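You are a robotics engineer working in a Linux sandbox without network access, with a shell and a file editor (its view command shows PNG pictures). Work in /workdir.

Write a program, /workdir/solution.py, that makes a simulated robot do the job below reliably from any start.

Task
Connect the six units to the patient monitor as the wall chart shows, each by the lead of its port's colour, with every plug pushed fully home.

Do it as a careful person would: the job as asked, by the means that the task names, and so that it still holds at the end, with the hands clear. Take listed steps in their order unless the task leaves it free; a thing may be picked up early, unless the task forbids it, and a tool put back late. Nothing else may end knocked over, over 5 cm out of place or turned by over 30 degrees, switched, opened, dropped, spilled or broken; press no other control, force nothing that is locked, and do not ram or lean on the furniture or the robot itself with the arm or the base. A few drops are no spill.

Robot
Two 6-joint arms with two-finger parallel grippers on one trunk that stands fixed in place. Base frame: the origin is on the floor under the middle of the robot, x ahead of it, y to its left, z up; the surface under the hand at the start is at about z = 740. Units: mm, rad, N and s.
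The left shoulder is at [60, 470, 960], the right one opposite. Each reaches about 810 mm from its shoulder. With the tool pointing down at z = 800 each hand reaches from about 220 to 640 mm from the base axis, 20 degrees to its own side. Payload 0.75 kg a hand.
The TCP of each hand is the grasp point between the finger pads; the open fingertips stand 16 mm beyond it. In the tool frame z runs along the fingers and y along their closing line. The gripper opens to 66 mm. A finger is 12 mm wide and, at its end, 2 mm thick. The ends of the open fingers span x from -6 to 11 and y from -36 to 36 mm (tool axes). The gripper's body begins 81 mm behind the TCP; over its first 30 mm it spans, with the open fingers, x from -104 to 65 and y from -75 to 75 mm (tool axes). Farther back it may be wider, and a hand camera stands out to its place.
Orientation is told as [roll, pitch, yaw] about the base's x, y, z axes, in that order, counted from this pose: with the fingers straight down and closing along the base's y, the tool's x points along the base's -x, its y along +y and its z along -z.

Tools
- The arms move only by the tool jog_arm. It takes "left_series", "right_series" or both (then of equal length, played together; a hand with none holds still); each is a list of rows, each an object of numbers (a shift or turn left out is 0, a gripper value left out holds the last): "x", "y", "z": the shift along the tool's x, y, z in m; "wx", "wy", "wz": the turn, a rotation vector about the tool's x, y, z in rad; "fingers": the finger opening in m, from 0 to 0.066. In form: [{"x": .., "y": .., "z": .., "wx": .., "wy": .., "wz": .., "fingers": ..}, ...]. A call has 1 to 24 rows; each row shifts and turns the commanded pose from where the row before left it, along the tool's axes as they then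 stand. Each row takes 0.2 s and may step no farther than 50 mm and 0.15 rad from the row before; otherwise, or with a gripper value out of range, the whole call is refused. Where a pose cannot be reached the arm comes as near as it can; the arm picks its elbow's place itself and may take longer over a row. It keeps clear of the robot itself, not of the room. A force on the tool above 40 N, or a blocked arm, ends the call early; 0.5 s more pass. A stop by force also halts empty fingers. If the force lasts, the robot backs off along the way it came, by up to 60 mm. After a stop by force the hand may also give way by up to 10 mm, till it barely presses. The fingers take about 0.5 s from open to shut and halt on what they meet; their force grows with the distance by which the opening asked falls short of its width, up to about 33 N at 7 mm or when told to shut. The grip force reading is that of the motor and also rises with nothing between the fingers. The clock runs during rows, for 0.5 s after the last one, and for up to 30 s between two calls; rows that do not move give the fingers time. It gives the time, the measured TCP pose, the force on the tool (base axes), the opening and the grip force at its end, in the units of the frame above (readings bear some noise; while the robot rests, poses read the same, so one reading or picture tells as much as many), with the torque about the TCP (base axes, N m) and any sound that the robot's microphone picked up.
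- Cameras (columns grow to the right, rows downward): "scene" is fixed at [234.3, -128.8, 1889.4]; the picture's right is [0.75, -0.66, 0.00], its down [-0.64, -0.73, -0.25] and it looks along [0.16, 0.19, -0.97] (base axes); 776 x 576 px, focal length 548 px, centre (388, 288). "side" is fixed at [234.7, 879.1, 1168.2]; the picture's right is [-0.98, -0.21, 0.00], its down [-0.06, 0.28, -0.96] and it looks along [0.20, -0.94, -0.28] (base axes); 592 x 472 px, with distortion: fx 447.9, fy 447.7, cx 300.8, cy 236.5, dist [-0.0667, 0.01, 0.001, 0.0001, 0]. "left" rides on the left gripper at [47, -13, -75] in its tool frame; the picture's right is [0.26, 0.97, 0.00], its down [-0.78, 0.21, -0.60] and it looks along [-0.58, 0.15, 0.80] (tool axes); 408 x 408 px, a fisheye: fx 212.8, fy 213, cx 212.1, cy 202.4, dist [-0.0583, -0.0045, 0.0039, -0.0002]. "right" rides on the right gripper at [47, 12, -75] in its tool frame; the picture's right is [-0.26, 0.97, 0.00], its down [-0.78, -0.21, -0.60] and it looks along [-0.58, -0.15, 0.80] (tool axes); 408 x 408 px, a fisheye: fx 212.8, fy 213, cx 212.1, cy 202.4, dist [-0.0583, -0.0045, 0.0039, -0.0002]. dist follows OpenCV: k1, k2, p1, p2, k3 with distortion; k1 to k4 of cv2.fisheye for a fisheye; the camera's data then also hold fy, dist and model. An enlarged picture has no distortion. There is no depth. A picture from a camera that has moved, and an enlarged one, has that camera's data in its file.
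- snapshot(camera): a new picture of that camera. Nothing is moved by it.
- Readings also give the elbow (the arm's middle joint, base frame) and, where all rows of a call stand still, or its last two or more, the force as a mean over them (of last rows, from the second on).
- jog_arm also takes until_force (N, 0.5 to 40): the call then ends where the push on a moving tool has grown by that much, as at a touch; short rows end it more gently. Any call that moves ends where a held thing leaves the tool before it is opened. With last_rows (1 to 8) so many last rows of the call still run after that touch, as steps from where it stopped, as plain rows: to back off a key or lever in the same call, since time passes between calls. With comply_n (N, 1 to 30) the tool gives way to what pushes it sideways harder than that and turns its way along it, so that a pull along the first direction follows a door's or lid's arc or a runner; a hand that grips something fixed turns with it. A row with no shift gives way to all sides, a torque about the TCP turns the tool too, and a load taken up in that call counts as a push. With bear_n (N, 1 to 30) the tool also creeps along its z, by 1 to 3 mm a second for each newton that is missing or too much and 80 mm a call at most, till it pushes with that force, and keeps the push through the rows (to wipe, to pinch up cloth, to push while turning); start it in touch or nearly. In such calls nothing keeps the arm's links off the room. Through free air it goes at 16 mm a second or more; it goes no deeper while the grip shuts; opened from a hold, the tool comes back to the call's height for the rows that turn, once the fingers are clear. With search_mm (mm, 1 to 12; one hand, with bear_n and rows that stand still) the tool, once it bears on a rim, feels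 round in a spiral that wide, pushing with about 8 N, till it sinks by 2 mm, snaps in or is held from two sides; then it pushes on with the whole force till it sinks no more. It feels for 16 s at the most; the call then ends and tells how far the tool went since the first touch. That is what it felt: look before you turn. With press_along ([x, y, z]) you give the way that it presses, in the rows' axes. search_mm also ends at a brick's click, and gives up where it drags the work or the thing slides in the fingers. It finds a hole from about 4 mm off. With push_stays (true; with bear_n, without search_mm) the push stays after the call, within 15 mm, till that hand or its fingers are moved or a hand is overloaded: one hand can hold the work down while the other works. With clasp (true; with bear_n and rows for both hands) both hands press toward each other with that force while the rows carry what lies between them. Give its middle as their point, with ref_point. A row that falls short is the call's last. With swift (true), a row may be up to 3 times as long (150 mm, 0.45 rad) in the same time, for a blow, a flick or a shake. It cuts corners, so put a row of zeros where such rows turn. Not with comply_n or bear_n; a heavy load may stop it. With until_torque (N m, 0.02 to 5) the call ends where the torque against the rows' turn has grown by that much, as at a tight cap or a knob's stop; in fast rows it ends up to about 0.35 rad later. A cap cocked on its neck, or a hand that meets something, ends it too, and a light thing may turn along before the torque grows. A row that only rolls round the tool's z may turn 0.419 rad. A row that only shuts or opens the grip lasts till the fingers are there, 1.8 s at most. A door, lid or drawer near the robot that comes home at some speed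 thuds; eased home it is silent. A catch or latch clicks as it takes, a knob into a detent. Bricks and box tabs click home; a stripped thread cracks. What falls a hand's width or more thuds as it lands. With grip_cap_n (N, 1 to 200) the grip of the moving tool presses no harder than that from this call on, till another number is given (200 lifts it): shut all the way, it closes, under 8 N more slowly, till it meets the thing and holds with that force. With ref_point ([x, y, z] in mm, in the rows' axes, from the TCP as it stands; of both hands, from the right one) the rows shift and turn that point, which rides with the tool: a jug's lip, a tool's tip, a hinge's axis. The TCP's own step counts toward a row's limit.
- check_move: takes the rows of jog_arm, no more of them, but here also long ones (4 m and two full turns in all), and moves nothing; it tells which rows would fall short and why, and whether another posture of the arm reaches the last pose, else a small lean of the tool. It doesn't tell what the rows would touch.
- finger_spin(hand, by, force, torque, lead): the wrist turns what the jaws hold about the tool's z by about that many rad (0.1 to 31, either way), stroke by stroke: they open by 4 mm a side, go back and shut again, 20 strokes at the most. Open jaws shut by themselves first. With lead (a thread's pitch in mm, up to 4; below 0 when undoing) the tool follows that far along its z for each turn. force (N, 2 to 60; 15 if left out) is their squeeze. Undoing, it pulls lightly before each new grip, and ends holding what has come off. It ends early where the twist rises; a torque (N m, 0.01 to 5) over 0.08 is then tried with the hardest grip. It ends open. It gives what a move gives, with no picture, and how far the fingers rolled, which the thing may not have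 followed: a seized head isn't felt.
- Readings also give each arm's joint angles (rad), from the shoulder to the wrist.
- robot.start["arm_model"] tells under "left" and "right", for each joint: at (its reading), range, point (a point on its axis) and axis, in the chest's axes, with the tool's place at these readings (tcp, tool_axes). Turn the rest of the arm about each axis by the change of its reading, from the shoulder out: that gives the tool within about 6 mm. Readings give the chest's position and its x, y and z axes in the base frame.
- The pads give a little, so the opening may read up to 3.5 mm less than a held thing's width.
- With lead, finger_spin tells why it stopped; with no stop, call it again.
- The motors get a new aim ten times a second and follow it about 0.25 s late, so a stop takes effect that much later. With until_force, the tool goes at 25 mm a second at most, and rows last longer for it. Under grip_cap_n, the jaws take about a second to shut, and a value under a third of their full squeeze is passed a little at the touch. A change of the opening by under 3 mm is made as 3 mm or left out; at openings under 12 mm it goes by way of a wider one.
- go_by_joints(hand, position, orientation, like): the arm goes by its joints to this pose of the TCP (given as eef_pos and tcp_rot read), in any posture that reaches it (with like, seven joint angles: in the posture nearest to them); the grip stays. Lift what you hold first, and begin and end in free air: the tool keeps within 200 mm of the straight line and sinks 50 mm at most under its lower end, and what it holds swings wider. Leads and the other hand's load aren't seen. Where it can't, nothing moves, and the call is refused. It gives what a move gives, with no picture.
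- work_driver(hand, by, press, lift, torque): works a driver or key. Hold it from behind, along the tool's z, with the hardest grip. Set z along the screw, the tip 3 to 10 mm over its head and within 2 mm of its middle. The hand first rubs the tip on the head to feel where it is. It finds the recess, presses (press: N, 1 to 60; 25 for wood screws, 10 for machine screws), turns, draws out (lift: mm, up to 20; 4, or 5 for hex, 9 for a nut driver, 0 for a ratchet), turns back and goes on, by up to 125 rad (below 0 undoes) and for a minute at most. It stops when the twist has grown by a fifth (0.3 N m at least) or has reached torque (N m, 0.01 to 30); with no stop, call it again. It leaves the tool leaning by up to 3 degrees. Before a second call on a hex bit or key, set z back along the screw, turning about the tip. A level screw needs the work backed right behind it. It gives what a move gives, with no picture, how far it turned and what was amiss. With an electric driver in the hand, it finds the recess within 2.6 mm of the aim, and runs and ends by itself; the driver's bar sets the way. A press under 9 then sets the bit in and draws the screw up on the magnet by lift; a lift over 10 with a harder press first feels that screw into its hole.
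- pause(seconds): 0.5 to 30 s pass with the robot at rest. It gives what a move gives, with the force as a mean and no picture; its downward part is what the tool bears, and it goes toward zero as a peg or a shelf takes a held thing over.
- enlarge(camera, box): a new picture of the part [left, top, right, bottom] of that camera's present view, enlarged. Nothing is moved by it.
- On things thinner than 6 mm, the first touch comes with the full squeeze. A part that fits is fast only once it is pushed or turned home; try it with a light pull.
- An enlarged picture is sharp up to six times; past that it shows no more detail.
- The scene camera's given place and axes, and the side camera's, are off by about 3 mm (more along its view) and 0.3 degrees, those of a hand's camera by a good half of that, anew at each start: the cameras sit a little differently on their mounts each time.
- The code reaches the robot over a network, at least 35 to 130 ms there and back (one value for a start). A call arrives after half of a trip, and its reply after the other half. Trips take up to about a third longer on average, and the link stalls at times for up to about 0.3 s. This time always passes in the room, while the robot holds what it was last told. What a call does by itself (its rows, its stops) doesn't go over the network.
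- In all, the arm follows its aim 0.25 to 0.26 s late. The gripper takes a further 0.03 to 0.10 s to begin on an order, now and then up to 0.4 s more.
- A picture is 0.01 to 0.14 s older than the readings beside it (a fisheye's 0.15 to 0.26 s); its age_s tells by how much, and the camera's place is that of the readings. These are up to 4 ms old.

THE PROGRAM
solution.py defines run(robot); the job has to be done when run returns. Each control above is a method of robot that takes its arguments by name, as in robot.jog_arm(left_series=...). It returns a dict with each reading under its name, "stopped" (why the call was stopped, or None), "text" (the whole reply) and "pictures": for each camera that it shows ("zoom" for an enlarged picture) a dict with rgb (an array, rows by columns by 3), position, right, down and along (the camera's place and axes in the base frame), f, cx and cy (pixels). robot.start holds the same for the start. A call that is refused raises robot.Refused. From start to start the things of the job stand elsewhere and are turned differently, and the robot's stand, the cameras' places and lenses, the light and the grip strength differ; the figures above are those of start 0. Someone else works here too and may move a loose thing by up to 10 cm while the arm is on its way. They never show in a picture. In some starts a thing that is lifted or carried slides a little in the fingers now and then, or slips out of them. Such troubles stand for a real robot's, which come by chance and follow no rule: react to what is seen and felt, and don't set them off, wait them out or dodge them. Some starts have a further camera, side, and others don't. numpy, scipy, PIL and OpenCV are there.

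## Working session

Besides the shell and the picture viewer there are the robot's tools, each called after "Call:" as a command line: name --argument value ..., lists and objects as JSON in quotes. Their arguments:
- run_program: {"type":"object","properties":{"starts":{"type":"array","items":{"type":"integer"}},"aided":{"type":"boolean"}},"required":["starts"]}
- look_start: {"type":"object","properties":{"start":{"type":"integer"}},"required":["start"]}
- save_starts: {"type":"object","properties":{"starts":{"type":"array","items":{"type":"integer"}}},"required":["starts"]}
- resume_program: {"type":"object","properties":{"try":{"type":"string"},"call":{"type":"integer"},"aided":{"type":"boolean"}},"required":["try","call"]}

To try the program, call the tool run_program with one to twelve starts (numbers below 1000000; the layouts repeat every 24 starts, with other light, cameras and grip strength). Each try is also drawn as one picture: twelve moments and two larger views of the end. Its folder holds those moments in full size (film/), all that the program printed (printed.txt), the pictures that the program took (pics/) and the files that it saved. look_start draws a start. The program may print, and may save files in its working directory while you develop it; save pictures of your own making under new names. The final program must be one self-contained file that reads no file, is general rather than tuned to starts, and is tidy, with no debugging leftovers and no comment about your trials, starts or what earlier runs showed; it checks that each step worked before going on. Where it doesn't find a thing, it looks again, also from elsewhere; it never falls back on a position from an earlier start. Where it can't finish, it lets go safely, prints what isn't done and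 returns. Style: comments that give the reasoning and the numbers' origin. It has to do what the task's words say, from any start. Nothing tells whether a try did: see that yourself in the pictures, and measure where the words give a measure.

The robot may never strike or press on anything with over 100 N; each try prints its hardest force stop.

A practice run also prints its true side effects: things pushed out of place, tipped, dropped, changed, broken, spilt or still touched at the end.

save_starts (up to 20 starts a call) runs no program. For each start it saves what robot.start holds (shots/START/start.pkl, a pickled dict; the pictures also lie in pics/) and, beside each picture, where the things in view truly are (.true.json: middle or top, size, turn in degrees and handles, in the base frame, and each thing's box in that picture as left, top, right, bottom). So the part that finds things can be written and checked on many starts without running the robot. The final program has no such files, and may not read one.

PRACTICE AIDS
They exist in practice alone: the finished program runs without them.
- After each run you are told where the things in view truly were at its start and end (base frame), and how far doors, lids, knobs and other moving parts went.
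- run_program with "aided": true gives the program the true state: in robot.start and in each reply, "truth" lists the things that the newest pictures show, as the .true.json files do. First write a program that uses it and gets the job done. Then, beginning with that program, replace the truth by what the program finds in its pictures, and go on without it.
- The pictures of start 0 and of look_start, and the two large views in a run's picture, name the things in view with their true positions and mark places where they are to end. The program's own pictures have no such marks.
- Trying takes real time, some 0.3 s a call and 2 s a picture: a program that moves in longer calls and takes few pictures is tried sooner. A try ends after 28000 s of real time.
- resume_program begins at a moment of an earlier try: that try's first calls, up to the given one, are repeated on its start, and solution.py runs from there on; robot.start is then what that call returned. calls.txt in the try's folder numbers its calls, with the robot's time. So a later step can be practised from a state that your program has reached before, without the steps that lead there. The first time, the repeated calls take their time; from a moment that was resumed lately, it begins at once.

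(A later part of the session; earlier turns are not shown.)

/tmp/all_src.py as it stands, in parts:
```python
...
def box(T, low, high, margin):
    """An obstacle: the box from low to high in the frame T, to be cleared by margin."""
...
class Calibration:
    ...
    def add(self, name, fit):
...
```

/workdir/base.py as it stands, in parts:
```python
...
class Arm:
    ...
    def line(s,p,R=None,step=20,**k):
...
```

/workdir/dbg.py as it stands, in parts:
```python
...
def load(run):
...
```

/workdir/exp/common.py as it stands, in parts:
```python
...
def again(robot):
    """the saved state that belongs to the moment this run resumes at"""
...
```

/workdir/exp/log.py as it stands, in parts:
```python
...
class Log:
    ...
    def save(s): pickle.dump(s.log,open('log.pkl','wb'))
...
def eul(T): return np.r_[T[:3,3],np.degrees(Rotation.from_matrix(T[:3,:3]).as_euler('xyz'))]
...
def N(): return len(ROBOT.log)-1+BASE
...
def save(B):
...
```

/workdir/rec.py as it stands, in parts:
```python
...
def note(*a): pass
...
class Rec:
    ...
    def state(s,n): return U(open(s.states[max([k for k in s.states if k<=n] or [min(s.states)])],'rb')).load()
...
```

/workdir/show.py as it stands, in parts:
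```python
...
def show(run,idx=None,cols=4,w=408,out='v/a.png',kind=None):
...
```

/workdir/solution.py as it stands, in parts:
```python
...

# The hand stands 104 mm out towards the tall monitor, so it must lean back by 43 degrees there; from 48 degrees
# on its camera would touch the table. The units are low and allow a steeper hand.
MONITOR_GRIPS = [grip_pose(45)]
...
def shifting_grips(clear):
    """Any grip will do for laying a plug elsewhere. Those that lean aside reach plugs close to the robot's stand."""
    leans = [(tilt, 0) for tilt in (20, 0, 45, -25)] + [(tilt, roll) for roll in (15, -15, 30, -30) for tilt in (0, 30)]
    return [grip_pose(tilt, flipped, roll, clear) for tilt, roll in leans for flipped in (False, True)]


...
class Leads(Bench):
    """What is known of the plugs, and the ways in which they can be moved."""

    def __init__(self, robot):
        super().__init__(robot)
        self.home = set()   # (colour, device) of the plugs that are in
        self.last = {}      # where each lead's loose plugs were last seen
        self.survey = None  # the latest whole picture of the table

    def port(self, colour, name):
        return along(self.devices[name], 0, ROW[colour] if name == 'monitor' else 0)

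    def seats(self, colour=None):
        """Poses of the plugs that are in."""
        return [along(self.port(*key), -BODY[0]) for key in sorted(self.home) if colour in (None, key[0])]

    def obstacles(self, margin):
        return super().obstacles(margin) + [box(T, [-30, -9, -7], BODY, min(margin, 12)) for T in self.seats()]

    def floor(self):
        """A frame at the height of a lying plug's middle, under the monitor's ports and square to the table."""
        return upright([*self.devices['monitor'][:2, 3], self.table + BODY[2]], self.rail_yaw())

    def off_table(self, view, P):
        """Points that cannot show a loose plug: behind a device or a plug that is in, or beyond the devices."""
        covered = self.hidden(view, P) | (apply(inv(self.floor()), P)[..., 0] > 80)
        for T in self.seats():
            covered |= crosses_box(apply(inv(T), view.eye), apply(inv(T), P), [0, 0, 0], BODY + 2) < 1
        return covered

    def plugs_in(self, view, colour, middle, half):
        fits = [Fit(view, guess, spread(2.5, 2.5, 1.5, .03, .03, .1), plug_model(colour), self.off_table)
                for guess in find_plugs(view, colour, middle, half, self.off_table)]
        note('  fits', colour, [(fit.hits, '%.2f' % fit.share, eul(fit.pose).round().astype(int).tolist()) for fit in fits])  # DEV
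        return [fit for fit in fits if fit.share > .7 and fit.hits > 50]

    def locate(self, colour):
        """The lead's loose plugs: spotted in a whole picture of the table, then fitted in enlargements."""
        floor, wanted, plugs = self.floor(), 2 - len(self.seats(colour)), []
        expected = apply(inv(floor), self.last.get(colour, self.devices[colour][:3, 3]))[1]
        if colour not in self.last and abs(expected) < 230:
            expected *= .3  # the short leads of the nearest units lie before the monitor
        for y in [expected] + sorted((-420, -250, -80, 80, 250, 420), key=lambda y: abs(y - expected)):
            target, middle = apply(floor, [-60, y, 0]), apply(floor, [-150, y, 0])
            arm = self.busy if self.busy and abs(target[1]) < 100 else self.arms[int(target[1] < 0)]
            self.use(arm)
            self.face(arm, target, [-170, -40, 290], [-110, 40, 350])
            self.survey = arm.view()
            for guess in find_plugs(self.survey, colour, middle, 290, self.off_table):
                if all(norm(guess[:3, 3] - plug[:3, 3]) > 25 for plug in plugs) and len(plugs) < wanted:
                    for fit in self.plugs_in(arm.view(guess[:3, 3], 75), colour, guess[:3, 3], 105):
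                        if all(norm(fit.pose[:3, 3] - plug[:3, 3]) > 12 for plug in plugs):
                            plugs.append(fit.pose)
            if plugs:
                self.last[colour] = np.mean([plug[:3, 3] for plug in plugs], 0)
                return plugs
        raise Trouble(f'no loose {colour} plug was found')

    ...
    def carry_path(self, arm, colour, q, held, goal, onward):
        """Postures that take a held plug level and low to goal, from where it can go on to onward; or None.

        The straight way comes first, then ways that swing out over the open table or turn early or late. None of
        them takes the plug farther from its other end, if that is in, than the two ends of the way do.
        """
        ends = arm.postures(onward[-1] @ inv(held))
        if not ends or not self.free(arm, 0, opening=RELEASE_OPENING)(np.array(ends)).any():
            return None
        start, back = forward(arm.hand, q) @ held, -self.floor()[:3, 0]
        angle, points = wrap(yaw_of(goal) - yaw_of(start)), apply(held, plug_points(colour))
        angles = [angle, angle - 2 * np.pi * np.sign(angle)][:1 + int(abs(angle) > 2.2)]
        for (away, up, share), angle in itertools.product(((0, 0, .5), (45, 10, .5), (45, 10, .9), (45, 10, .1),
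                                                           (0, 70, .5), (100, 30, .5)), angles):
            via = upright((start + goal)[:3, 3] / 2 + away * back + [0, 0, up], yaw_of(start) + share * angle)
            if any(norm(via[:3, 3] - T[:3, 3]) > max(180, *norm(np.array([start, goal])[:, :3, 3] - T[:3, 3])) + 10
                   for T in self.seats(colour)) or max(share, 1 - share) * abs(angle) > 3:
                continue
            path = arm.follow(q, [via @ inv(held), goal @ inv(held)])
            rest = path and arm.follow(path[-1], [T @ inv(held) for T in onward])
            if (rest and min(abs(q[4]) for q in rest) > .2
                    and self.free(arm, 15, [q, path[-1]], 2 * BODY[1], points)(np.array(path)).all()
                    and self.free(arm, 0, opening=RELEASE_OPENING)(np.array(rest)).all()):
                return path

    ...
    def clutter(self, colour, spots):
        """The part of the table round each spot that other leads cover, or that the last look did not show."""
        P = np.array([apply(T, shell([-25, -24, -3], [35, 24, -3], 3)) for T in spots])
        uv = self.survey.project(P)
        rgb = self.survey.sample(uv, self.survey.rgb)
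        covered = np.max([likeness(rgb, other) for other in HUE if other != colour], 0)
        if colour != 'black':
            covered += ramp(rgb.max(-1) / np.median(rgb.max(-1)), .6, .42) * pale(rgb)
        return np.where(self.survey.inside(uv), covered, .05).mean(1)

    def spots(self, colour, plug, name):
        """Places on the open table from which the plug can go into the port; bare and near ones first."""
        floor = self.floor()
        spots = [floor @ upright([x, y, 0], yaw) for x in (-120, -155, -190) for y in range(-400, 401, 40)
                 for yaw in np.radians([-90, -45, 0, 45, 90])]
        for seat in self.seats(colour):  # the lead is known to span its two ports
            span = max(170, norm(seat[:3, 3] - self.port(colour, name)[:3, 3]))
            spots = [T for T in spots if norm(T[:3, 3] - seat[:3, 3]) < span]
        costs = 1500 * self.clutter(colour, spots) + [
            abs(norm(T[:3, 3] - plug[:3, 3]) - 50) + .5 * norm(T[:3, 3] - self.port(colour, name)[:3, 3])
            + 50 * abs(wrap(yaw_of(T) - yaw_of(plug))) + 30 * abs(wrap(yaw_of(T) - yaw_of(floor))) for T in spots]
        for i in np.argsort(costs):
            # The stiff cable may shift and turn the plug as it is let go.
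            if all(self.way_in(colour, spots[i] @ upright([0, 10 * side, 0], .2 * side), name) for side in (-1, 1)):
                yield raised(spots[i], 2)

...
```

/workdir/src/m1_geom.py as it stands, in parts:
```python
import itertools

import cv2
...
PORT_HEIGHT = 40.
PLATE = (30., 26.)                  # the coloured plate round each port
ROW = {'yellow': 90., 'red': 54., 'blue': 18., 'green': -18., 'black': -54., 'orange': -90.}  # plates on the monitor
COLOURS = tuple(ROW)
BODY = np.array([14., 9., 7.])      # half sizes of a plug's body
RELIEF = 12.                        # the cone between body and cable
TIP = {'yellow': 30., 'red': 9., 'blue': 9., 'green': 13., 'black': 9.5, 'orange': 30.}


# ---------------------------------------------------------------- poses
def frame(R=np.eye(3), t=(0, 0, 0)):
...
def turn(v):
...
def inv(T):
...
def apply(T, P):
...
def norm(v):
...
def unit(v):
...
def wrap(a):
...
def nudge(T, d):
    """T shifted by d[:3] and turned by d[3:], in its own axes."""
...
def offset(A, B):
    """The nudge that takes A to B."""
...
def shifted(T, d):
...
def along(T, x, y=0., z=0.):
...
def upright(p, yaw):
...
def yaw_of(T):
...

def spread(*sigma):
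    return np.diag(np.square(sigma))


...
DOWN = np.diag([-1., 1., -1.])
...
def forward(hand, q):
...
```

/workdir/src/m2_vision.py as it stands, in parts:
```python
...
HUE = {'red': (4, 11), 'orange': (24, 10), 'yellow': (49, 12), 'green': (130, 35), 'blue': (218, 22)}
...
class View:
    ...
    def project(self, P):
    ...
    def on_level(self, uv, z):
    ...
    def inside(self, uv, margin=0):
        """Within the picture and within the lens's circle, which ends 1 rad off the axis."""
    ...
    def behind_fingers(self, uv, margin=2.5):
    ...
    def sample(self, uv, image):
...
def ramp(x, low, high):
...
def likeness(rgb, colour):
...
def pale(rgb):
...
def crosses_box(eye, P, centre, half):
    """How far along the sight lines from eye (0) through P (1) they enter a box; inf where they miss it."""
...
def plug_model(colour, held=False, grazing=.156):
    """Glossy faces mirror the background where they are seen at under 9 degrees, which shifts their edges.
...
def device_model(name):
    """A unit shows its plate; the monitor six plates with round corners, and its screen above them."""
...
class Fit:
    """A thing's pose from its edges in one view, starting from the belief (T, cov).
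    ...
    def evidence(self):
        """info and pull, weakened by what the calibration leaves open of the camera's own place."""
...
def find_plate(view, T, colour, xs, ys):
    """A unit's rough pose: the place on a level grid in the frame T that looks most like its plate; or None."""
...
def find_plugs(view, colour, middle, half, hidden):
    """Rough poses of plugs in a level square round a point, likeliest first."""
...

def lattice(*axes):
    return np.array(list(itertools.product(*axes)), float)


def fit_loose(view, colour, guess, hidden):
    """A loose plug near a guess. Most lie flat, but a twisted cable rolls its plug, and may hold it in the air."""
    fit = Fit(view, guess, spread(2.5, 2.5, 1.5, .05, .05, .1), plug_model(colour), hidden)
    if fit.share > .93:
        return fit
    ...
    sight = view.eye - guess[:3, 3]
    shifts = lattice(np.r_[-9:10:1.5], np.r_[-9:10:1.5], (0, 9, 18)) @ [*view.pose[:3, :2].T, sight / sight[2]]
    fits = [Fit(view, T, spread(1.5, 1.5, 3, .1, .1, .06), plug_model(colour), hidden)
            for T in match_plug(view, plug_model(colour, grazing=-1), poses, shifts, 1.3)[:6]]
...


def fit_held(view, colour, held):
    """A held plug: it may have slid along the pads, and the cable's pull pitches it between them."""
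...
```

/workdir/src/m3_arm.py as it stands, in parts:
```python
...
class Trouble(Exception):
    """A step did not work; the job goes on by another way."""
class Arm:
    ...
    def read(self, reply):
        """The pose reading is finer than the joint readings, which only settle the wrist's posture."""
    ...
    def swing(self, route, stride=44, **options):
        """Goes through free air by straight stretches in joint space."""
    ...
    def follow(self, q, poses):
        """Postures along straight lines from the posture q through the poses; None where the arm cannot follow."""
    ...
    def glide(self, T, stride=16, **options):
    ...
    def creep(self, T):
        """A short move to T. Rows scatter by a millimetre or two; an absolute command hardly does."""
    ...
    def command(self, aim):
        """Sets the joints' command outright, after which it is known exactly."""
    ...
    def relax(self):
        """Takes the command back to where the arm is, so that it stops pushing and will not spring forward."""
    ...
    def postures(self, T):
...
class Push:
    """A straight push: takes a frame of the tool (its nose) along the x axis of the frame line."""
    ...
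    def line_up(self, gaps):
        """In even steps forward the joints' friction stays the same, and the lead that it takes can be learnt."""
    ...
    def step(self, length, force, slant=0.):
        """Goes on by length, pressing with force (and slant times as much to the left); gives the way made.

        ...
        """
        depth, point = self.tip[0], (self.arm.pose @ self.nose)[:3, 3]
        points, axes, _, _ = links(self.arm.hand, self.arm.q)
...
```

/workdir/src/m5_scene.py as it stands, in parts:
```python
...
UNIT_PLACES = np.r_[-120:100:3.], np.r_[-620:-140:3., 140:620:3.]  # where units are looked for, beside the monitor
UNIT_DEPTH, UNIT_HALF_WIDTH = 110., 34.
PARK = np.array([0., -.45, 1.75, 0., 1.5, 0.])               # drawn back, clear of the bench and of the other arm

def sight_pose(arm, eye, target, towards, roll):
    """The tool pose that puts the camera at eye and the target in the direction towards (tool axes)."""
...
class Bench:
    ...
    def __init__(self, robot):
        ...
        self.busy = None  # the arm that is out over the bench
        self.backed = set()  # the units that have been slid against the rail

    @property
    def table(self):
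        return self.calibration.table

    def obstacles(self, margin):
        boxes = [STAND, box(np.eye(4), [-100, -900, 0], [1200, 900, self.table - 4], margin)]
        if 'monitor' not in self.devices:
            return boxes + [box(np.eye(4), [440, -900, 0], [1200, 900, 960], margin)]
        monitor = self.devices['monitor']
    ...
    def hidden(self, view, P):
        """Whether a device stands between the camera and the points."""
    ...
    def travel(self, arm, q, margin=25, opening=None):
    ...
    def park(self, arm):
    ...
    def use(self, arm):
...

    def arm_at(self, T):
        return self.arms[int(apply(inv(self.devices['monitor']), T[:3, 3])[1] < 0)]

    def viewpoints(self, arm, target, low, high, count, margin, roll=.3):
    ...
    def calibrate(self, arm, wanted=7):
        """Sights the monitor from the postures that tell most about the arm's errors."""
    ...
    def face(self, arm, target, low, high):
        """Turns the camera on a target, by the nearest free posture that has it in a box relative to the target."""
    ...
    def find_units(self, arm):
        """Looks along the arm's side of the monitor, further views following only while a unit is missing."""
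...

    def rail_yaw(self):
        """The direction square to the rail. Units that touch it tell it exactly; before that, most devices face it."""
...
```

```bash
cd /workdir && python3 - <<'E'
import json,glob,numpy as np
out=[]
for s in range(24):
    P=set()
    for f in glob.glob(f'shots/{s}/pics/*.true.json'):
        j=json.load(open(f));j=j if isinstance(j,list) else j.get('things',j)
        for t in j:
            if 'plug' in t['name']: P.add((round(t['centre'][0]),round(t['centre'][1]),t['name'][:3],round(t.get('yaw_deg',t.get('turn',t.get('yaw',0))))+90));last=t
    out.append((s,sorted(P)[0]))
print(last);print([o for o in out if o[1][0]<275])
E
cat t14.py
```

```text
{'name': 'green plug', 'centre': [423.0, -286.0, 747.0], 'size': [18.0, 14.0, 53.0], 'yaw': -155.0, 'tilt': 90, 'foot_top_z': [740.0, 754.0], 'box': [8, 92, 21, 108]}
[(2, (221, 225, 'red', 117)), (3, (212, -360, 'gre', 261)), (4, (210, -418, 'gre', 244)), (6, (233, 62, 'yel', 123)), (8, (263, 481, 'red', 104)), (9, (212, 201, 'red', 106)), (11, (211, 305, 'red', 83)), (12, (221, 284, 'red', 113)), (13, (263, 257, 'red', 80)), (14, (248, 398, 'red', 81)), (16, (266, 20, 'yel', 110)), (17, (274, -155, 'yel', 109)), (21, (247, 263, 'red', 95)), (22, (253, 376, 'red', 127))]
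from plan_view import *
note=lambda *a:0
def why(B,arm,q,opening):
    names=['stand','table','monitor','wall']+list(COLOURS)
    return [(n,round(float(clearance(arm,q,[b],opening).min()))) for n,b in zip(names,B.obstacles(0)) if clearance(arm,q,[b],opening).min()<=0]
for s in (1,2,3,5,7):
    B=load('027_start%d'%s,1);B.backed=set()
    for c in ORDER:
        p=sorted(B.found[c],key=lambda T:T[0,3])[:1]
        for p,n in itertools.product(p,(c,'monitor')):
            if B.way_in(c,p,n): continue
            A=B.arm_at(B.devices[c]);g=grip_pose(45);o=[]
            for T in (level(p)@g,along(B.port(c,n),-14)@g):
                o.append([(q[3:].round(1).tolist(),why(B,A,q,30)) for q in A.postures(T)])
            print(s,c,n,eul(p)[[0,1,5]].round(),*o)
```

```bash
cd /workdir && cp -r src src_030 && python3 - <<'E'
s=open('src/m5_scene.py').read()
a=s.index('    def rail_yaw(self):')
s=s[:a]+'''    def port(self, colour, name):
        return along(self.devices[name], 0, ROW[colour] if name == 'monitor' else 0)

    def sight(self, view, colour, name, reach, hidden=None):
        """Whether the view shows a device's plate within reach of where it was; if so, the device is placed anew."""
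        found = find_plate(view, self.port(colour, name), colour, np.r_[-reach:reach:3.], np.r_[-reach:reach:1.5])
        for port in [self.port(colour, name)][:name == 'monitor'] + [found][:found is not None]:
            guess = port @ inv(self.port(colour, name)) @ self.devices[name]
            for yaw in (.01, .06) if name == 'monitor' else (.08, .3):
                fit = Fit(view, guess, spread(4, 2.5, 1, .003, .003, yaw), device_model(name), hidden)
                note('port', name, fit.hits, '%.2f' % fit.share, eul(inv(self.devices[name]) @ fit.pose))  # DEV
                if fit.hits > 40 and fit.share > .62:
                    self.devices[name] = level(fit.pose)
                    return True
        return False

    def find_device(self, colour, name, hidden=None):
        """Looks for a device where it was, then more widely and from elsewhere."""
        target = self.port(colour, name)[:3, 3]
        arm = self.arm_near(target)
        self.use(arm)
        for reach, back, side in ((45, 150, 0), (120, 230, 0), (120, 200, 90), (120, 200, -90)):
            self.face(arm, target, [-back - 40, side - 35, 150], [-back, side + 35, 200])
            view = arm.view(target, reach + 20)
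            if self.sight(view, colour, name, reach, hidden):
                return view
        raise Trouble(f'the {colour} port of the {label(name)} was not found')

    def slack(self, name):
        """How far a unit stands before the rail. All devices are equally deep, and the monitor stands against it."""
        rear = apply(inv(self.devices['monitor']) @ self.devices[name], lattice([DEPTH], (-HALF_WIDTH, HALF_WIDTH), [0]))
        return DEPTH - rear[:, 0].max()

    def fingertips_before(self, arm, line, opening):
        """Brings the fingertips before a device's face, ready to push along a line."""
        options = []
        for tilt in np.radians([45, 55, 35]):
            nose = frame((turn([0, -tilt, 0]) @ DOWN).T, [0, 0, 15.5])  # between the fingertips' front corners
            for q in arm.postures(along(line, -30) @ inv(nose)):
                path = arm.follow(q, [along(line, -8) @ inv(nose)])
                if path and self.free(arm, 3, opening=opening)(np.array(path)).all():
                    options.append((norm(q - arm.q) + 25 * max(0, .4 - abs(q[4])) + 8 * abs(tilt - np.pi / 4), nose, q))
        if not options:
            raise Trouble('a device that stands off the rail cannot be reached')
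        _, nose, q = min(options, key=lambda option: option[0])
        self.travel(arm, q, opening=opening)
        push = Push(arm, nose, line)
        push.line_up((16, 9, 2))
        return push

    def back_up_monitor(self):
        """Slides the monitor against the rail: pushed at an outer port it gives way to 14 N, and a plug takes up to
        25. The hands push at its two ends, always the one that lags, so that it ends square."""
        ahead = turn([0, 0, np.median([yaw_of(T) for T in self.devices.values()])])[:, 0]
        pushes = [self.fingertips_before(arm, along(self.devices['monitor'], 0, 90 * arm.side), 18)
                  for arm in sorted(self.arms, key=lambda arm: arm is not self.busy)]
        forces = dict.fromkeys(pushes, 10)
        while forces:
            push = min(forces, key=lambda push: push.point @ ahead)
            if push.step(3, forces[push]) < 2:
                forces[push] += 3
            if forces[push] > 19 or push.tip[0] > 130:
                del forces[push]
        right, left = sorted((push.point for push in pushes), key=lambda point: point[1])
        self.devices['monitor'] = upright([*(left + right)[:2] / 2, self.table + PORT_HEIGHT],
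                                          np.arctan2(right[0] - left[0], left[1] - right[1]))
        note('backed monitor', [push.tip.round(1) for push in pushes])  # DEV
        for push in pushes:
            push.withdraw(40)
        self.park(pushes[1].arm)
        self.find_device('blue', 'monitor')

    def back_up(self, colour):
        """Slides a unit straight back until the rail holds it: it gives way to 2 N."""
        arm = self.arm_near(self.devices[colour][:3, 3], 0)
        self.use(arm)
        push = self.fingertips_before(arm, self.devices[colour], 30)
        while push.tip[0] < 130 and (push.step(8, 3) > 3 or push.step(2.5, 7) > 1.2):
            pass
        self.devices[colour] = along(push.line, max(0, push.tip[0] - 1))
        note('backed', colour, push.tip, 'slack %.0f' % self.slack(colour))  # DEV
        push.withdraw(40)
'''
s=s.replace('''    def arm_at(self, T):
        return self.arms[int(apply(inv(self.devices['monitor']), T[:3, 3])[1] < 0)]
''','''    def arm_near(self, point, overlap=110):
        """The arm on the point's side; near the middle, the one that is out already."""
        return self.busy if abs(point[1]) < overlap else self.arms[int(point[1] < 0)]
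''')
s=s.replace("        self.backed = set()  # the units that have been slid against the rail\n","")
s=s.replace("UNIT_DEPTH, UNIT_HALF_WIDTH = 110., 34.","DEPTH, HALF_WIDTH = 110., 34.  # of a unit")
s=s.replace('''def sight_pose(''','''def label(name):
    return name if name == 'monitor' else name + ' unit'


def sight_pose(''')
open('src/m5_scene.py','w').write(s)

s=open('src/m3_arm.py').read()
s=s.replace('''    @property
    def tip(self):
        return (inv(self.line) @ self.arm.pose @ self.nose)[:3, 3]
''','''    @property
    def point(self):
        return (self.arm.pose @ self.nose)[:3, 3]

    @property
    def tip(self):
        return apply(inv(self.line), self.point)
''')
s=s.replace("depth, point = self.tip[0], (self.arm.pose @ self.nose)[:3, 3]","depth, point = self.tip[0], self.point")
s+='''
    def withdraw(self, length):
        self.arm.relax()
        self.arm.glide(self.pose(self.tip[0] - length))
'''
open('src/m3_arm.py','w').write(s)

s=open('src/m1_geom.py').read()
s=s.replace("import itertools\n","import collections\nimport itertools\n")
s=s.replace('''def spread(''','''def roll_of(T):
    return np.arctan2(T[2, 1], T[2, 2])


def rolled(T, angle):
    return T @ frame(turn([angle, 0, 0]))


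def level(T):
    return upright(T[:3, 3], yaw_of(T))


def raised(T, height):
    return shifted(T, [0, 0, height])


def lattice(*axes):
    return np.array(list(itertools.product(*axes)), float)


def spread(''')
s=s.replace("'orange': 30.}\n","'orange': 30.}\nROUND = ('yellow', 'black', 'orange')  # these tips go in at any roll\n")
open('src/m1_geom.py','w').write(s)
s=open('src/m2_vision.py').read()
s=s.replace('''def lattice(*axes):
    return np.array(list(itertools.product(*axes)), float)


''','').replace("(0, 9, 18)","(-4, 5, 14)")
open('src/m2_vision.py','w').write(s)
E
cat > src/m6_ways.py <<'E'
from m5_scene import *

# ---------------------------------------------------------------- finding plugs, and ways to move them
RELEASE_OPENING = 28.  # clear of the neighbours on the monitor, 36 mm away
STANDOFF = 55.         # from this high over a plug the camera sees it clear of the fingers
GAP = 25.              # between tip and device while the port is sighted
Way = collections.namedtuple('Way', 'arm grip q spot')  # q: the posture over the plug; spot: where to lay it, if at all


def fingertips(opening):
    return lattice((0, 10), (-opening / 2 - 2, opening / 2 + 2), [15.5])


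def underside(plug):
    return plug[2, 3] - np.abs(plug[2, :3]) @ (BODY - 2) - 2


class Grip(collections.namedtuple('Grip', 'tilt flipped across clear')):
    """The hand leans back by tilt degrees, towards the cable or (flipped) the tip, and is rolled against the plug by
    across degrees. The fingertips stay clear mm over the table."""

    @property
    def width(self):
        return 2 * (np.abs(turn([np.radians(self.across), 0, 0])[1]) @ (BODY - 2) + 2)

    def leaning(self, plug):
        return rolled(plug, np.radians(self.across))

    def opening(self, plug):
        """9 mm to spare on each side is still clear of a twin 46 mm away. A hand that leans aside opens less, as its
        lower finger meets the table."""
        return self.width + (18 if abs(self.leaning(plug)[2, 1]) < .12 and self.clear < 4 else 9)

    def pose(self, plug, table):
        """The middle of the pads on the middle of the body, as far down on it as the table allows."""
        leaning, tips = self.leaning(plug), fingertips(self.opening(plug))
        R = Rotation.from_euler('yz', [-self.tilt, 180 * self.flipped], degrees=True).as_matrix() @ DOWN
        tool = leaning @ frame(R, [-.8 - (R @ [5, 0, 8])[0], 0, 1 - BODY[2] - (tips @ R.T)[:, 2].min()])
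        lowest = min(table, underside(plug)) + self.clear - 4.5 * abs(leaning[2, 1])  # that finger rises as it shuts
        return shifted(tool, max(0, lowest - apply(tool, tips)[:, 2].min()) * leaning[:3, 2] / leaning[2, 2])


def acrosses(colour, plug):
    """How to roll the hand against a plug: square to it if the hand then leans by 30 degrees at most, else over its
    corners."""
    roll = np.degrees(roll_of(plug))
    square = [across for across in ((0, 90, -90) if colour in ROUND else [0]) if abs(roll + across) <= 30]
    if square and abs(roll + square[0]) < 12:
        return square
    return square + [np.clip(roll, -most, most) - roll for most in ([0] if colour in ROUND else (30, 15, 0))
                     if most < abs(roll)]


def plugging_grips(colour, plug, name):
    """The hand stands 104 mm out towards the tall monitor, so it must lean back by 43 degrees there; from 48 degrees
    on its camera would touch the table. The units are low and allow a steeper hand."""
    return [Grip(tilt, False, across, 1) for across in acrosses(colour, plug)
            for tilt in ([45] if name == 'monitor' else (45, 35, 25))]


def shifting_grips(colour, plug, clear):
    """Any grip will do for laying a plug elsewhere. Those that lean aside reach plugs close to the robot's stand."""
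    first = acrosses(colour, plug)[0]
    leans = ([(tilt, across) for across in acrosses(colour, plug) for tilt in (20, 0, 45, -25)]
             + [(tilt, first + side * more) for more in (12, 20, 28) for side in (-1, 1) for tilt in (0, 30)])
    return [Grip(tilt, flipped, across, clear) for tilt, across in leans for flipped in (False, True)
            if abs(np.degrees(roll_of(plug)) + across) < 33]


def squared(held, most):
    """A held plug's frame, rolled towards the pads until it is at most so many rad off them."""
    angle = np.arctan(held[1, 2] / held[1, 1])
    return rolled(held, angle - np.clip(angle, -most, most))


def for_port(colour, held):
    return squared(held, 0 if colour in ROUND else np.pi)


def plug_points(colour):
    return np.array([[BODY[0] + TIP[colour], 0, 0], [BODY[0], 9, -7], [BODY[0], -9, -7], [-BODY[0] - RELIEF, 0, -3]])


class Leads(Bench):
    """What is known of the plugs, and the ways in which they can be moved."""

    def __init__(self, robot):
        super().__init__(robot)
        self.home = set()   # (colour, device) of the plugs that are in
        self.loose = {}     # each lead's loose plugs, as last seen
        self.survey = None  # the latest whole picture of the table

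    def seats(self, colour=None):
        """Poses of the plugs that are in."""
        return [along(self.port(*key), -BODY[0]) for key in sorted(self.home) if colour in (None, key[0])]

    def obstacles(self, margin):
        return super().obstacles(margin) + [box(T, [-30, -9, -7], BODY, min(margin, 12)) for T in self.seats()]

    def floor(self):
        """The monitor's frame, at the height of a lying plug's middle."""
        return upright([*self.devices['monitor'][:2, 3], self.table + BODY[2]], yaw_of(self.devices['monitor']))

    def behind_seats(self, view, P):
        covered = np.zeros(P.shape[:-1], bool)
        for T in self.seats():
            covered |= crosses_box(apply(inv(T), view.eye), apply(inv(T), P), [0, 0, 0], BODY + 2) < 1
        return covered

    def off_table(self, view, P):
        """Points that cannot show a loose plug: behind a device or a plug that is in, or beyond the devices."""
        return self.hidden(view, P) | self.behind_seats(view, P) | (apply(inv(self.floor()), P)[..., 0] > 40)

    def overlook(self, y):
        target = apply(self.floor(), [-60, y, 0])
        arm = self.arm_near(target)
        self.use(arm)
        self.face(arm, target, [-180, -40, 300], [-120, 40, 360])
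        self.survey = arm.view()

    def spot_plugs(self, colour, plugs):
        """Adds to plugs those that the survey hints at and an enlargement bears out."""
        middle = apply(self.floor(), [-190, apply(inv(self.floor()), self.survey.eye)[1], 0])
        for hint in find_plugs(self.survey, colour, middle, 290, self.off_table):
            if len(plugs + self.seats(colour)) < 2 and all(norm((hint - plug)[:3, 3]) > 25 for plug in plugs):
                view = self.busy.view(hint[:3, 3], 75)
                for guess in find_plugs(view, colour, hint[:3, 3], 105, self.off_table)[:3]:
                    if len(plugs + self.seats(colour)) < 2 and all(norm((guess - plug)[:2, 3]) > 15 for plug in plugs):
                        fit = fit_loose(view, colour, guess, self.off_table)
                        note('  fit', colour, fit.hits, '%.2f' % fit.share, eul(fit.pose).round().astype(int).tolist())  # DEV
                        if fit.share > .7 and fit.hits > 60:
                            plugs.append(fit.pose)

    def locate(self, colour):
        """The lead's loose plugs; they are looked for where they were last seen, then all along the table."""
        floor, plugs = self.floor(), []
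        expected = np.mean([(inv(floor) @ T)[1, 3] for T in self.loose.get(colour) or [self.devices[colour]]])
        for count, y in enumerate([expected] + sorted((-420, -250, -80, 80, 250, 420), key=lambda y: abs(y - expected))):
            self.overlook(y)
            self.spot_plugs(colour, plugs)
            if len(plugs + self.seats(colour)) == 2 or plugs and count >= 2:
                self.loose[colour] = plugs
                return plugs
        raise Trouble(f'no loose {colour} plug was found')

    def grasps(self, plug, grips):
        """(way, the plug in the tool frame) wherever the open hand can go down on the plug."""
        plug = raised(plug, max(0, self.table - underside(plug)))
        for grip, arm in itertools.product(grips, self.arms):
            tool = grip.pose(plug, self.table)
            for q in arm.postures(tool):
                free = self.free(arm, 0, opening=grip.opening(plug))
                path = abs(q[4]) > .15 and free(q[None])[0] and arm.follow(q, [raised(tool, STANDOFF)])
                if path and free(np.array(path)).all():
                    yield Way(arm, grip, path[-1], None), inv(tool) @ plug

    def carry_path(self, arm, colour, q, held, goal, onward):
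        """Postures that take a held plug level and low to goal, from where it can go on to onward; or None.

        The straight way comes first, then ways that swing out over the open table or turn early or late. None of
        them takes the plug farther from its other end, if that is in, than the two ends of the way do.
        """
        ends = arm.postures(onward[-1] @ inv(held))
        if not ends or not self.free(arm, 0, opening=RELEASE_OPENING)(np.array(ends)).any():
            return None
        start, back = forward(arm.hand, q) @ held, -self.floor()[:3, 0]
        angle, points = wrap(yaw_of(goal) - yaw_of(start)), apply(held, plug_points(colour))
        angles = [angle, angle - 2 * np.pi * np.sign(angle)][:1 + int(abs(angle) > 2.6)]
        for angle, (away, up, share) in itertools.product(angles, ((0, 0, .5), (45, 10, .5), (45, 10, .9), (45, 10, .1),
                                                                   (0, 70, .5), (100, 30, .5))):
            via = upright((start + goal)[:3, 3] / 2 + away * back + [0, 0, up], yaw_of(start) + share * angle)
            if any(norm(via[:3, 3] - T[:3, 3]) > max(180, *norm(np.array([start, goal])[:, :3, 3] - T[:3, 3])) + 10
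                   for T in self.seats(colour)) or max(share, 1 - share) * abs(angle) > 3:
                continue
            path = arm.follow(q, [via @ inv(held), goal @ inv(held)])
            rest = path and arm.follow(path[-1], [T @ inv(held) for T in onward])
            if (rest and min(abs(q[4]) for q in rest) > .2
                    and self.free(arm, 15, [q, path[-1]], 2 * BODY[1], points)(np.array(path)).all()
                    and self.free(arm, 0, opening=RELEASE_OPENING)(np.array(rest)).all()):
                return path

    def approach(self, arm, held, colour, name):
        """For carry_path: the plug's pose for the look at a port, and its poses from there until it is in. For the
        look it is held so high that the camera sees the plate below it, and a little aside, as its cable is."""
        held = for_port(colour, held)
        port, reach, eye = self.port(colour, name), BODY[0] + TIP[colour], apply(inv(held), arm.mount[:3, 3])
        rise = PLATE[1] / 2 + 5 + BODY[2] + (eye[2] + BODY[2]) * (BODY[0] + reach + GAP) / max(40, -eye[0] - BODY[0])
        return (held, along(port, -reach - GAP, -6 * np.sign(eye[1]), min(rise, 95)),
                [along(port, -reach - GAP), along(port, -BODY[0])])

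    def landing(self, held, spot):
        """For carry_path: the poses that set a plug down on a spot, with plug and fingertips just off the table."""
        carried = squared(held, .4)
        tool = spot @ inv(carried)
        lowest = min(underside(tool @ held), apply(tool, fingertips(RELEASE_OPENING))[:, 2].min())
        spot = raised(spot, self.table + 1.5 - lowest)
        return carried, raised(spot, 35), [spot]

    def way_in(self, colour, plug, name):
        """The best way that takes a plug to a port in one go; or None."""
        options = []
        for way, held in self.grasps(plug, plugging_grips(colour, plug, name)):
            path = self.carry_path(way.arm, colour, way.q, *self.approach(way.arm, held, colour, name))
            if path:
                # Short ways are best, a square grip, and a well bent wrist at both ends, where the hand must be exact.
                cost = (np.abs(np.diff([way.q] + path, axis=0)).sum() + 15 * max(0, .45 - abs(way.q[4]))
                        + 25 * max(0, .45 - abs(path[-1][4])) - .05 * way.grip.tilt + 2 * (way.q[4] < 0)
                        + 5 * acrosses(colour, plug).index(way.grip.across))
                options.append((cost, way))
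        return min(options, key=lambda option: option[0], default=(0, None))[1]

    def clutter(self, colour, spots):
        """The part of the table round each spot that other leads cover, or that the last look did not show."""
        P = np.array([apply(T, lattice(np.r_[-25:36:3], np.r_[-24:25:3], [-3])) for T in spots])
        uv = self.survey.project(P)
        rgb = self.survey.sample(uv, self.survey.rgb)
        covered = np.max([likeness(rgb, other) * (.3 if other == colour else 1) for other in HUE], 0)
        covered += ramp(rgb.max(-1) / np.median(rgb.max(-1)), .6, .42) * pale(rgb) * (.3 if colour == 'black' else 1)
        return np.where(self.survey.inside(uv) & ~self.survey.behind_fingers(uv), covered, .05).mean(1)

    def spots(self, colour, plug, name):
        """Places on the open table from which the plug can go into the port; bare and near ones first."""
        floor, port = self.floor(), self.port(colour, name)[:3, 3]
        y = np.clip(apply(inv(floor), plug[:3, 3])[1], -400, 400)
        spots = [floor @ upright([x, y + more, 0], yaw) for x in np.r_[-100:-261:-32] for more in np.r_[-210:211:30]
                 for yaw in np.radians(np.r_[-90:91:30]) if abs(y + more) < 430]
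        for seat in self.seats(colour):  # the lead is known to span its two ports, and to reach to where it is
            span = max(170, norm(seat[:3, 3] - port), norm((seat - plug)[:3, 3]) - 20)
            spots = [T for T in spots if norm((T - seat)[:3, 3]) < span]
        twins = sorted(self.loose[colour], key=lambda T: norm((T - plug)[:3, 3]))[1:]
        costs = 2500 * self.clutter(colour, spots) + [
            norm((T - plug)[:2, 3]) + .5 * norm(T[:3, 3] - port) + 40 * abs(wrap(yaw_of(T) - yaw_of(plug)))
            + 20 * abs(wrap(yaw_of(T) - yaw_of(floor))) + sum(10 * max(0, 50 - norm((T - twin)[:3, 3])) for twin in twins)
            for T in spots]
        for i in np.argsort(costs):
            # The stiff cable may shift and turn the plug as it is let go.
            if all(self.way_in(colour, spots[i] @ upright([0, 10 * side, 0], .25 * side), name) for side in (-1, 1)):
                yield spots[i]

    def way_round(self, colour, plug, name, clear):
        """A way to a better spot, for a plug that cannot go into its port from where it lies; or None."""
        grasps = list(itertools.islice(self.grasps(plug, shifting_grips(colour, plug, clear)), 12))
        for spot in itertools.islice(self.spots(colour, plug, name), 25 if grasps else 0):
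            for way, held in grasps:
                if self.carry_path(way.arm, colour, way.q, *self.landing(held, spot)):
                    return way._replace(spot=spot)
        return None
E
cat > src/m7_job.py <<'E'
from m6_ways import *

# ---------------------------------------------------------------- the job
AIMS = ((0, 0), (0, 0), (0, 1.5), (0, -1.5))  # mm off the port's middle, try by try
# A tip that has found its hole slides in by 4 mm before its catch resists; the green one by 8, a jack by 12.
FOUND = {'yellow': 6., 'red': 2., 'blue': 2., 'green': 4., 'black': 2., 'orange': 6.}


class Cramped(Trouble):
    """Something lies where the fingers have to go."""


def fuse(T, cov, fit):
    """The belief (T, cov) after a fit that started from it."""
    info, pull = fit.evidence()
    cov = np.linalg.inv(np.linalg.inv(cov) + info)
    return nudge(T, cov @ (pull + info @ offset(T, fit.pose))), cov


def close(A, B, shift, angle):
    d = offset(A, B)
    return norm(d[:3]) < shift and norm(d[3:]) < angle


def between_pads(held):
    """The pads centre a plug and turn it along themselves."""
    axis = held[:3, 0]
    return frame(turn(np.cross(axis, unit(axis * [1, 0, 1]))) @ held[:3, :3], held[:3, 3] * [1, 0, 1])


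class Job(Leads):
    def prepare(self):
        for arm in self.arms:
            arm.command(PARK)
        for arm in self.arms:
            self.use(arm)
            self.calibrate(arm)
        for arm in self.arms[::-1]:
            self.use(arm)
            self.find_units(arm)

    def back_up_devices(self):
        """Of the units on one side, those that stand farthest out go first, as they are in the way of the others."""
        self.back_up_monitor()
        for colour in sorted(COLOURS, key=lambda colour: (self.devices[colour][1, 3] * self.busy.side < 0,
                                                          -self.slack(colour))):
            note('slack', colour, '%.0f' % self.slack(colour))  # DEV
            if self.slack(colour) > 8:
                self.back_up(colour)

    def order(self):
        """The leads in the order that disturbs the others least: a lead drags the plugs that lie in its loop, and
        its cable comes to hang over those that lie between it and its ports."""
        self.loose = {colour: [] for colour in COLOURS}
        for y in self.busy.side * np.array([360, 120, -120, -360]):
            self.overlook(y)
            for colour in COLOURS:
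                self.spot_plugs(colour, self.loose[colour])

        def within(points, other):
            hull = cv2.convexHull(np.float32(points)[:, :2].copy())
            return sum(ramp(cv2.pointPolygonTest(hull, T[:2, 3].tolist(), True), -25, 0) for T in self.loose[other])

        harm = {}
        for colour, other in itertools.permutations(COLOURS, 2):
            length = 150 if TIP[colour] > 20 else 250  # of the lead, laid double
            loop = [apply(T, [x, 0, 0]) for T in self.loose[colour] for x in (0, -length)]
            span = [apply(self.port(colour, name), [x, 0, 0]) for name in (colour, 'monitor') for x in (0, -130)]
            harm[colour, other] = within(loop + span, other) + (within(loop, other) if loop else 0)
        note('harm', {a[:3] + '>' + b[:3]: round(float(h), 1) for (a, b), h in harm.items() if h})  # DEV
        return min(itertools.permutations(('orange', 'yellow', 'blue', 'red', 'black', 'green')),
                   key=lambda order: round(sum(harm[pair] for pair in itertools.combinations(order, 2)), 1))

    def hover(self, colour, plug, way):
        """Goes over a plug and gives its pose as seen from there; a look from straight above cannot tell its roll."""
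        self.use(way.arm)
        self.travel(way.arm, way.q, opening=way.grip.opening(plug))
        fit = fit_loose(way.arm.view(plug[:3, 3], 40), colour, plug, self.behind_seats)
        note('standoff', fit.hits, '%.2f' % fit.share, eul(inv(plug) @ fit.pose).round(1), eul(fit.pose).round())  # DEV
        if fit.share < .6 or fit.hits < 45:
            raise Trouble(f'the {colour} plug is no longer where it was')
        return fit

    def grasp(self, colour, fit, way):
        arm, grip = way.arm, way.grip
        plug, cov = fuse(fit.pose, spread(3, 3, 2, .1, .1, .1), fit)
        arm.glide(shifted(grip.pose(plug, self.table), 12 * grip.leaning(plug)[:3, 2]), rest=2)
        fit = Fit(arm.view(plug[:3, 3], 26), plug, cov + spread(.7, .7, .7, .015, .015, .015), plug_model(colour))
        note('near', fit.hits, '%.2f' % fit.share, eul(inv(plug) @ fit.pose).round(1), eul(fit.pose).round(1))  # DEV
        if fit.share > .5:
            plug = fit.pose
        tool = grip.pose(plug, self.table)
        for _ in range(2):
            arm.creep(tool)
            if close(arm.pose, tool, 1.3, .03):
                break
        note('grip off', eul(inv(plug) @ arm.pose @ inv(tool) @ plug).round(1))  # DEV
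        if arm.pose[2, 3] > tool[2, 3] + 5:
            raise Cramped(f'the fingers cannot get down beside the {colour} plug')
        held = between_pads(inv(arm.pose) @ plug)
        arm.grip(0)
        note('shut', arm.opening, 'of %.1f' % grip.width)  # DEV
        # The pads give by 1.3 mm; a body that is taken over its corners may roll onto its faces.
        if not (11.5 if grip.across else 15.5) < arm.opening < grip.width + .8:
            raise Cramped(f'the fingers shut on {arm.opening:.0f} mm, not on the {colour} plug alone')
        arm.held = held

    def inspect(self, arm, colour):
        """Sees how the plug now sits in the fingers; gives whether that is much as it was."""
        view, before = arm.view(apply(arm.pose, arm.held[:3, 3]), 28), arm.held
        rolls = [0] if close(before, squared(before, 0), 1, .06) else np.radians([0, -12, 12, -24, 24, -36, 36])
        fit = max((fit_held(view, colour, rolled(before, roll)) for roll in rolls), key=lambda fit: fit.share)
        note('in hand', fit.hits, '%.2f' % fit.share, eul(inv(arm.held) @ inv(view.tool) @ fit.pose).round(1), arm.opening)  # DEV
        if arm.opening < 11 or fit.share < .6:
            raise Trouble(f'the {colour} plug is not seen in the fingers')
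        arm.held = inv(view.tool) @ fit.pose
        return close(before, arm.held, 3, .05)

    def carry(self, arm, colour, held, goal, onward):
        path = self.carry_path(arm, colour, arm.q, held, goal, onward)
        if not path:
            raise Trouble(f'no free way for the {colour} plug')
        arm.swing(path, stride=30, rest=3)

    def let_go(self, arm):
        arm.relax()
        arm.grip(max(RELEASE_OPENING, min(arm.opening + 6, 40)))
        arm.held = None
        arm.glide(raised(along(arm.pose, 0, 0, -25), 25), rest=2)

    def lay_down(self, arm, colour, spot):
        self.carry(arm, colour, *self.landing(arm.held, spot))
        self.inspect(arm, colour)
        held, _, (spot,) = self.landing(arm.held, spot)
        arm.glide(spot @ inv(held), rest=2)
        self.let_go(arm)
        self.loose[colour] = [spot]

    def sight_port(self, arm, colour, name):
        def covered(view, P):
            T = inv(view.tool @ arm.held)
            return self.behind_seats(view, P) | (crosses_box(apply(T, view.eye), apply(T, P), [0, 0, 0], BODY + 1) < 1)
        for side in (0, 18, -36):  # the cable may hang across the plate
            if side:
                arm.glide(raised(along(arm.pose, 0, side), 5), rest=3)
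            view = arm.view(self.port(colour, name)[:3, 3], 60 if name == 'monitor' else 40)
            if self.sight(view, colour, name, 30, covered):
                return
        raise Trouble(f'the {colour} port of the {label(name)} was not seen')

    def press(self, push, colour, name):
        """Pushes a plug in, harder whenever it stalls. Gives 'home' at its snap, 'missed' where its tip stands on
        the plate, else 'stuck'."""
        # A unit that stands askew bears on the rail by one corner; a push towards that corner does not turn it.
        skew = wrap(yaw_of(push.line) - yaw_of(self.devices['monitor']))
        slant = -HALF_WIDTH / DEPTH * np.sign(skew) * ramp(abs(skew), .02, .06)
        note('skew %.1f' % np.degrees(skew))  # DEV
        force, length = 2, 4
        while force < 31 and norm(push.arm.force) < 36 and push.tip[0] < 100:
            made = push.step(length, force, slant)
            if 'snap' in push.arm.reply['text']:
                push.step(1.5, force, slant)
                return 'home'
            if made < 1.2 and force > 2 and push.tip[0] < FOUND[colour] + (force > 15):
                return 'missed'
            force, length = (force + (5 if force < 15 else 3), 1.5) if made < 1.5 else (force, 4 if force < 12 else 2)
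        return 'stuck'

    def leave(self, push, colour, name):
        """Lets go of a plug in its port; a tip that went deeper than it is long has slid the device."""
        self.devices[name] = along(self.devices[name], max(0, push.tip[0] - TIP[colour] - 1.5))
        self.home.add((colour, name))
        self.let_go(push.arm)

    def plug_in(self, arm, colour, name):
        for aim in AIMS:
            for _ in range(3):
                self.carry(arm, colour, *self.approach(arm, arm.held, colour, name))
                if self.inspect(arm, colour):
                    break
            self.sight_port(arm, colour, name)
            save(self)  # DEV
            nose = along(for_port(colour, arm.held), BODY[0] + TIP[colour])
            push = Push(arm, nose, along(self.port(colour, name), 0, *aim))
            push.line_up((GAP, 19, 14, 10, 6, 2))
            outcome = self.press(push, colour, name)
            note(outcome.upper(), colour, name, push.tip.round(1))  # DEV
            if outcome != 'missed':  # pulling back now would drag the device along
                self.leave(push, colour, name)
                return outcome == 'home' or self.check(colour, name)
            arm.view(apply(arm.pose, arm.held[:3, 3]), 40)  # DEV
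            push.withdraw(GAP)
        raise Trouble(f'the {colour} plug did not go into the {label(name)}')

    def check(self, colour, name):
        """Looks whether a plug sits against its plate. One that stands off is pushed again; one that is gone is no
        longer counted."""
        view = self.find_device(colour, name, self.behind_seats)
        port = self.port(colour, name)
        fit = fit_loose(view, colour, along(port, -BODY[0]), None)
        # The plug is at its port's height, which settles its distance from the camera.
        x, y, _ = apply(inv(port), view.on_level(view.project(fit.pose[:3, 3]), port[2, 3]))
        note('CHECK', colour, name, fit.hits, '%.2f' % fit.share, 'gap %.1f y %.1f' % (-x - BODY[0], y), eul(inv(port) @ fit.pose).round(1))  # DEV

    def pairs(self, colour, plugs):
        """(plug, device) in the order to be tried. A lead lies as a U and ends as one, so the left plug belongs in
        the left port. The monitor's plug lies nearer the devices; if it goes first, the two strands never cross."""
        names = [name for name in ('monitor', colour) if (colour, name) not in self.home]
        if len(plugs) < 2:
            return [(plugs[0], name) for name in names]
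        a, b = plugs
        a_is_left = np.cross((a + b)[:3, 0], (a - b)[:3, 3])[2] > 0
        monitor_is_left = self.devices['monitor'][1, 3] > self.devices[colour][1, 3]
        return list(zip(plugs if a_is_left == monitor_is_left else plugs[::-1], names))

    def connect(self, colour, cramped):
        """Takes one of a lead's plugs to its port; or, where it cannot go there as it lies, to a better spot."""
        if (colour, 'monitor') in self.home:
            self.find_device(colour, colour)
            if self.slack(colour) > 8:
                self.back_up(colour)
        for plug, name in self.pairs(colour, self.locate(colour)):
            self.task = colour, name
            for _ in range(3):
                way = (not cramped and self.way_in(colour, plug, name)
                       or self.way_round(colour, plug, name, 6 if cramped else 1.5))
                if not way:
                    break
                note('WAY' if way.spot is None else 'ROUND', colour, name, eul(plug).round(), way.arm.hand, np.round(way.grip), way.q, '' if way.spot is None else eul(way.spot).round())  # DEV
                fit = self.hover(colour, plug, way)
                if close(plug, fit.pose, 10, .17):
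                    self.grasp(colour, fit, way)
                    way.arm.glide(raised(way.arm.pose, 45))
                    if way.spot is None:
                        return self.plug_in(way.arm, colour, name)
                    return self.lay_down(way.arm, colour, way.spot)
                plug = fit.pose
        raise Trouble(f'the {colour} plug lies out of reach')

    def recover(self):
        """Frees the hand after trouble: a plug that is still held is laid on the open table."""
        arm = self.busy
        arm.relax()
        if arm.held is not None and arm.opening > 11:
            colour, name = self.task
            tip = apply(inv(self.port(colour, name)) @ arm.pose @ arm.held, [BODY[0] + TIP[colour], 0, 0])
            if tip[0] > FOUND[colour] + 2:
                self.home.add(self.task)
                self.let_go(arm)
                return self.check(colour, name)
            for spot in itertools.islice(self.spots(colour, arm.pose @ arm.held, name), 25):
                if self.carry_path(arm, colour, arm.q, *self.landing(arm.held, spot)):
                    return self.lay_down(arm, colour, spot)
        if arm.pose[2, 3] < self.table + 50 or arm.held is not None:
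            self.let_go(arm)

    def work(self, order):
        for colour in order:
            cramped, troubles = False, 0
            for _ in range(8):
                if len(self.seats(colour)) == 2 or troubles == 3:
                    break
                save(self)  # DEV
                try:
                    self.connect(colour, cramped)
                    cramped = False
                except Trouble as trouble:
                    trouble_seen(self, trouble)  # DEV
                    cramped, troubles = isinstance(trouble, Cramped), troubles + 1
                    self.recover()
E
cat >> exp/log.py <<'E'
class Abort(Exception): pass
LIMIT=[3]
def trouble_seen(B,t):
    note('TROUBLE',t);print(N(),t);LIMIT[0]-=1
    if LIMIT[0]<=0:
        B.busy.view();raise Abort
E
cat > exp/e11.py <<'E'
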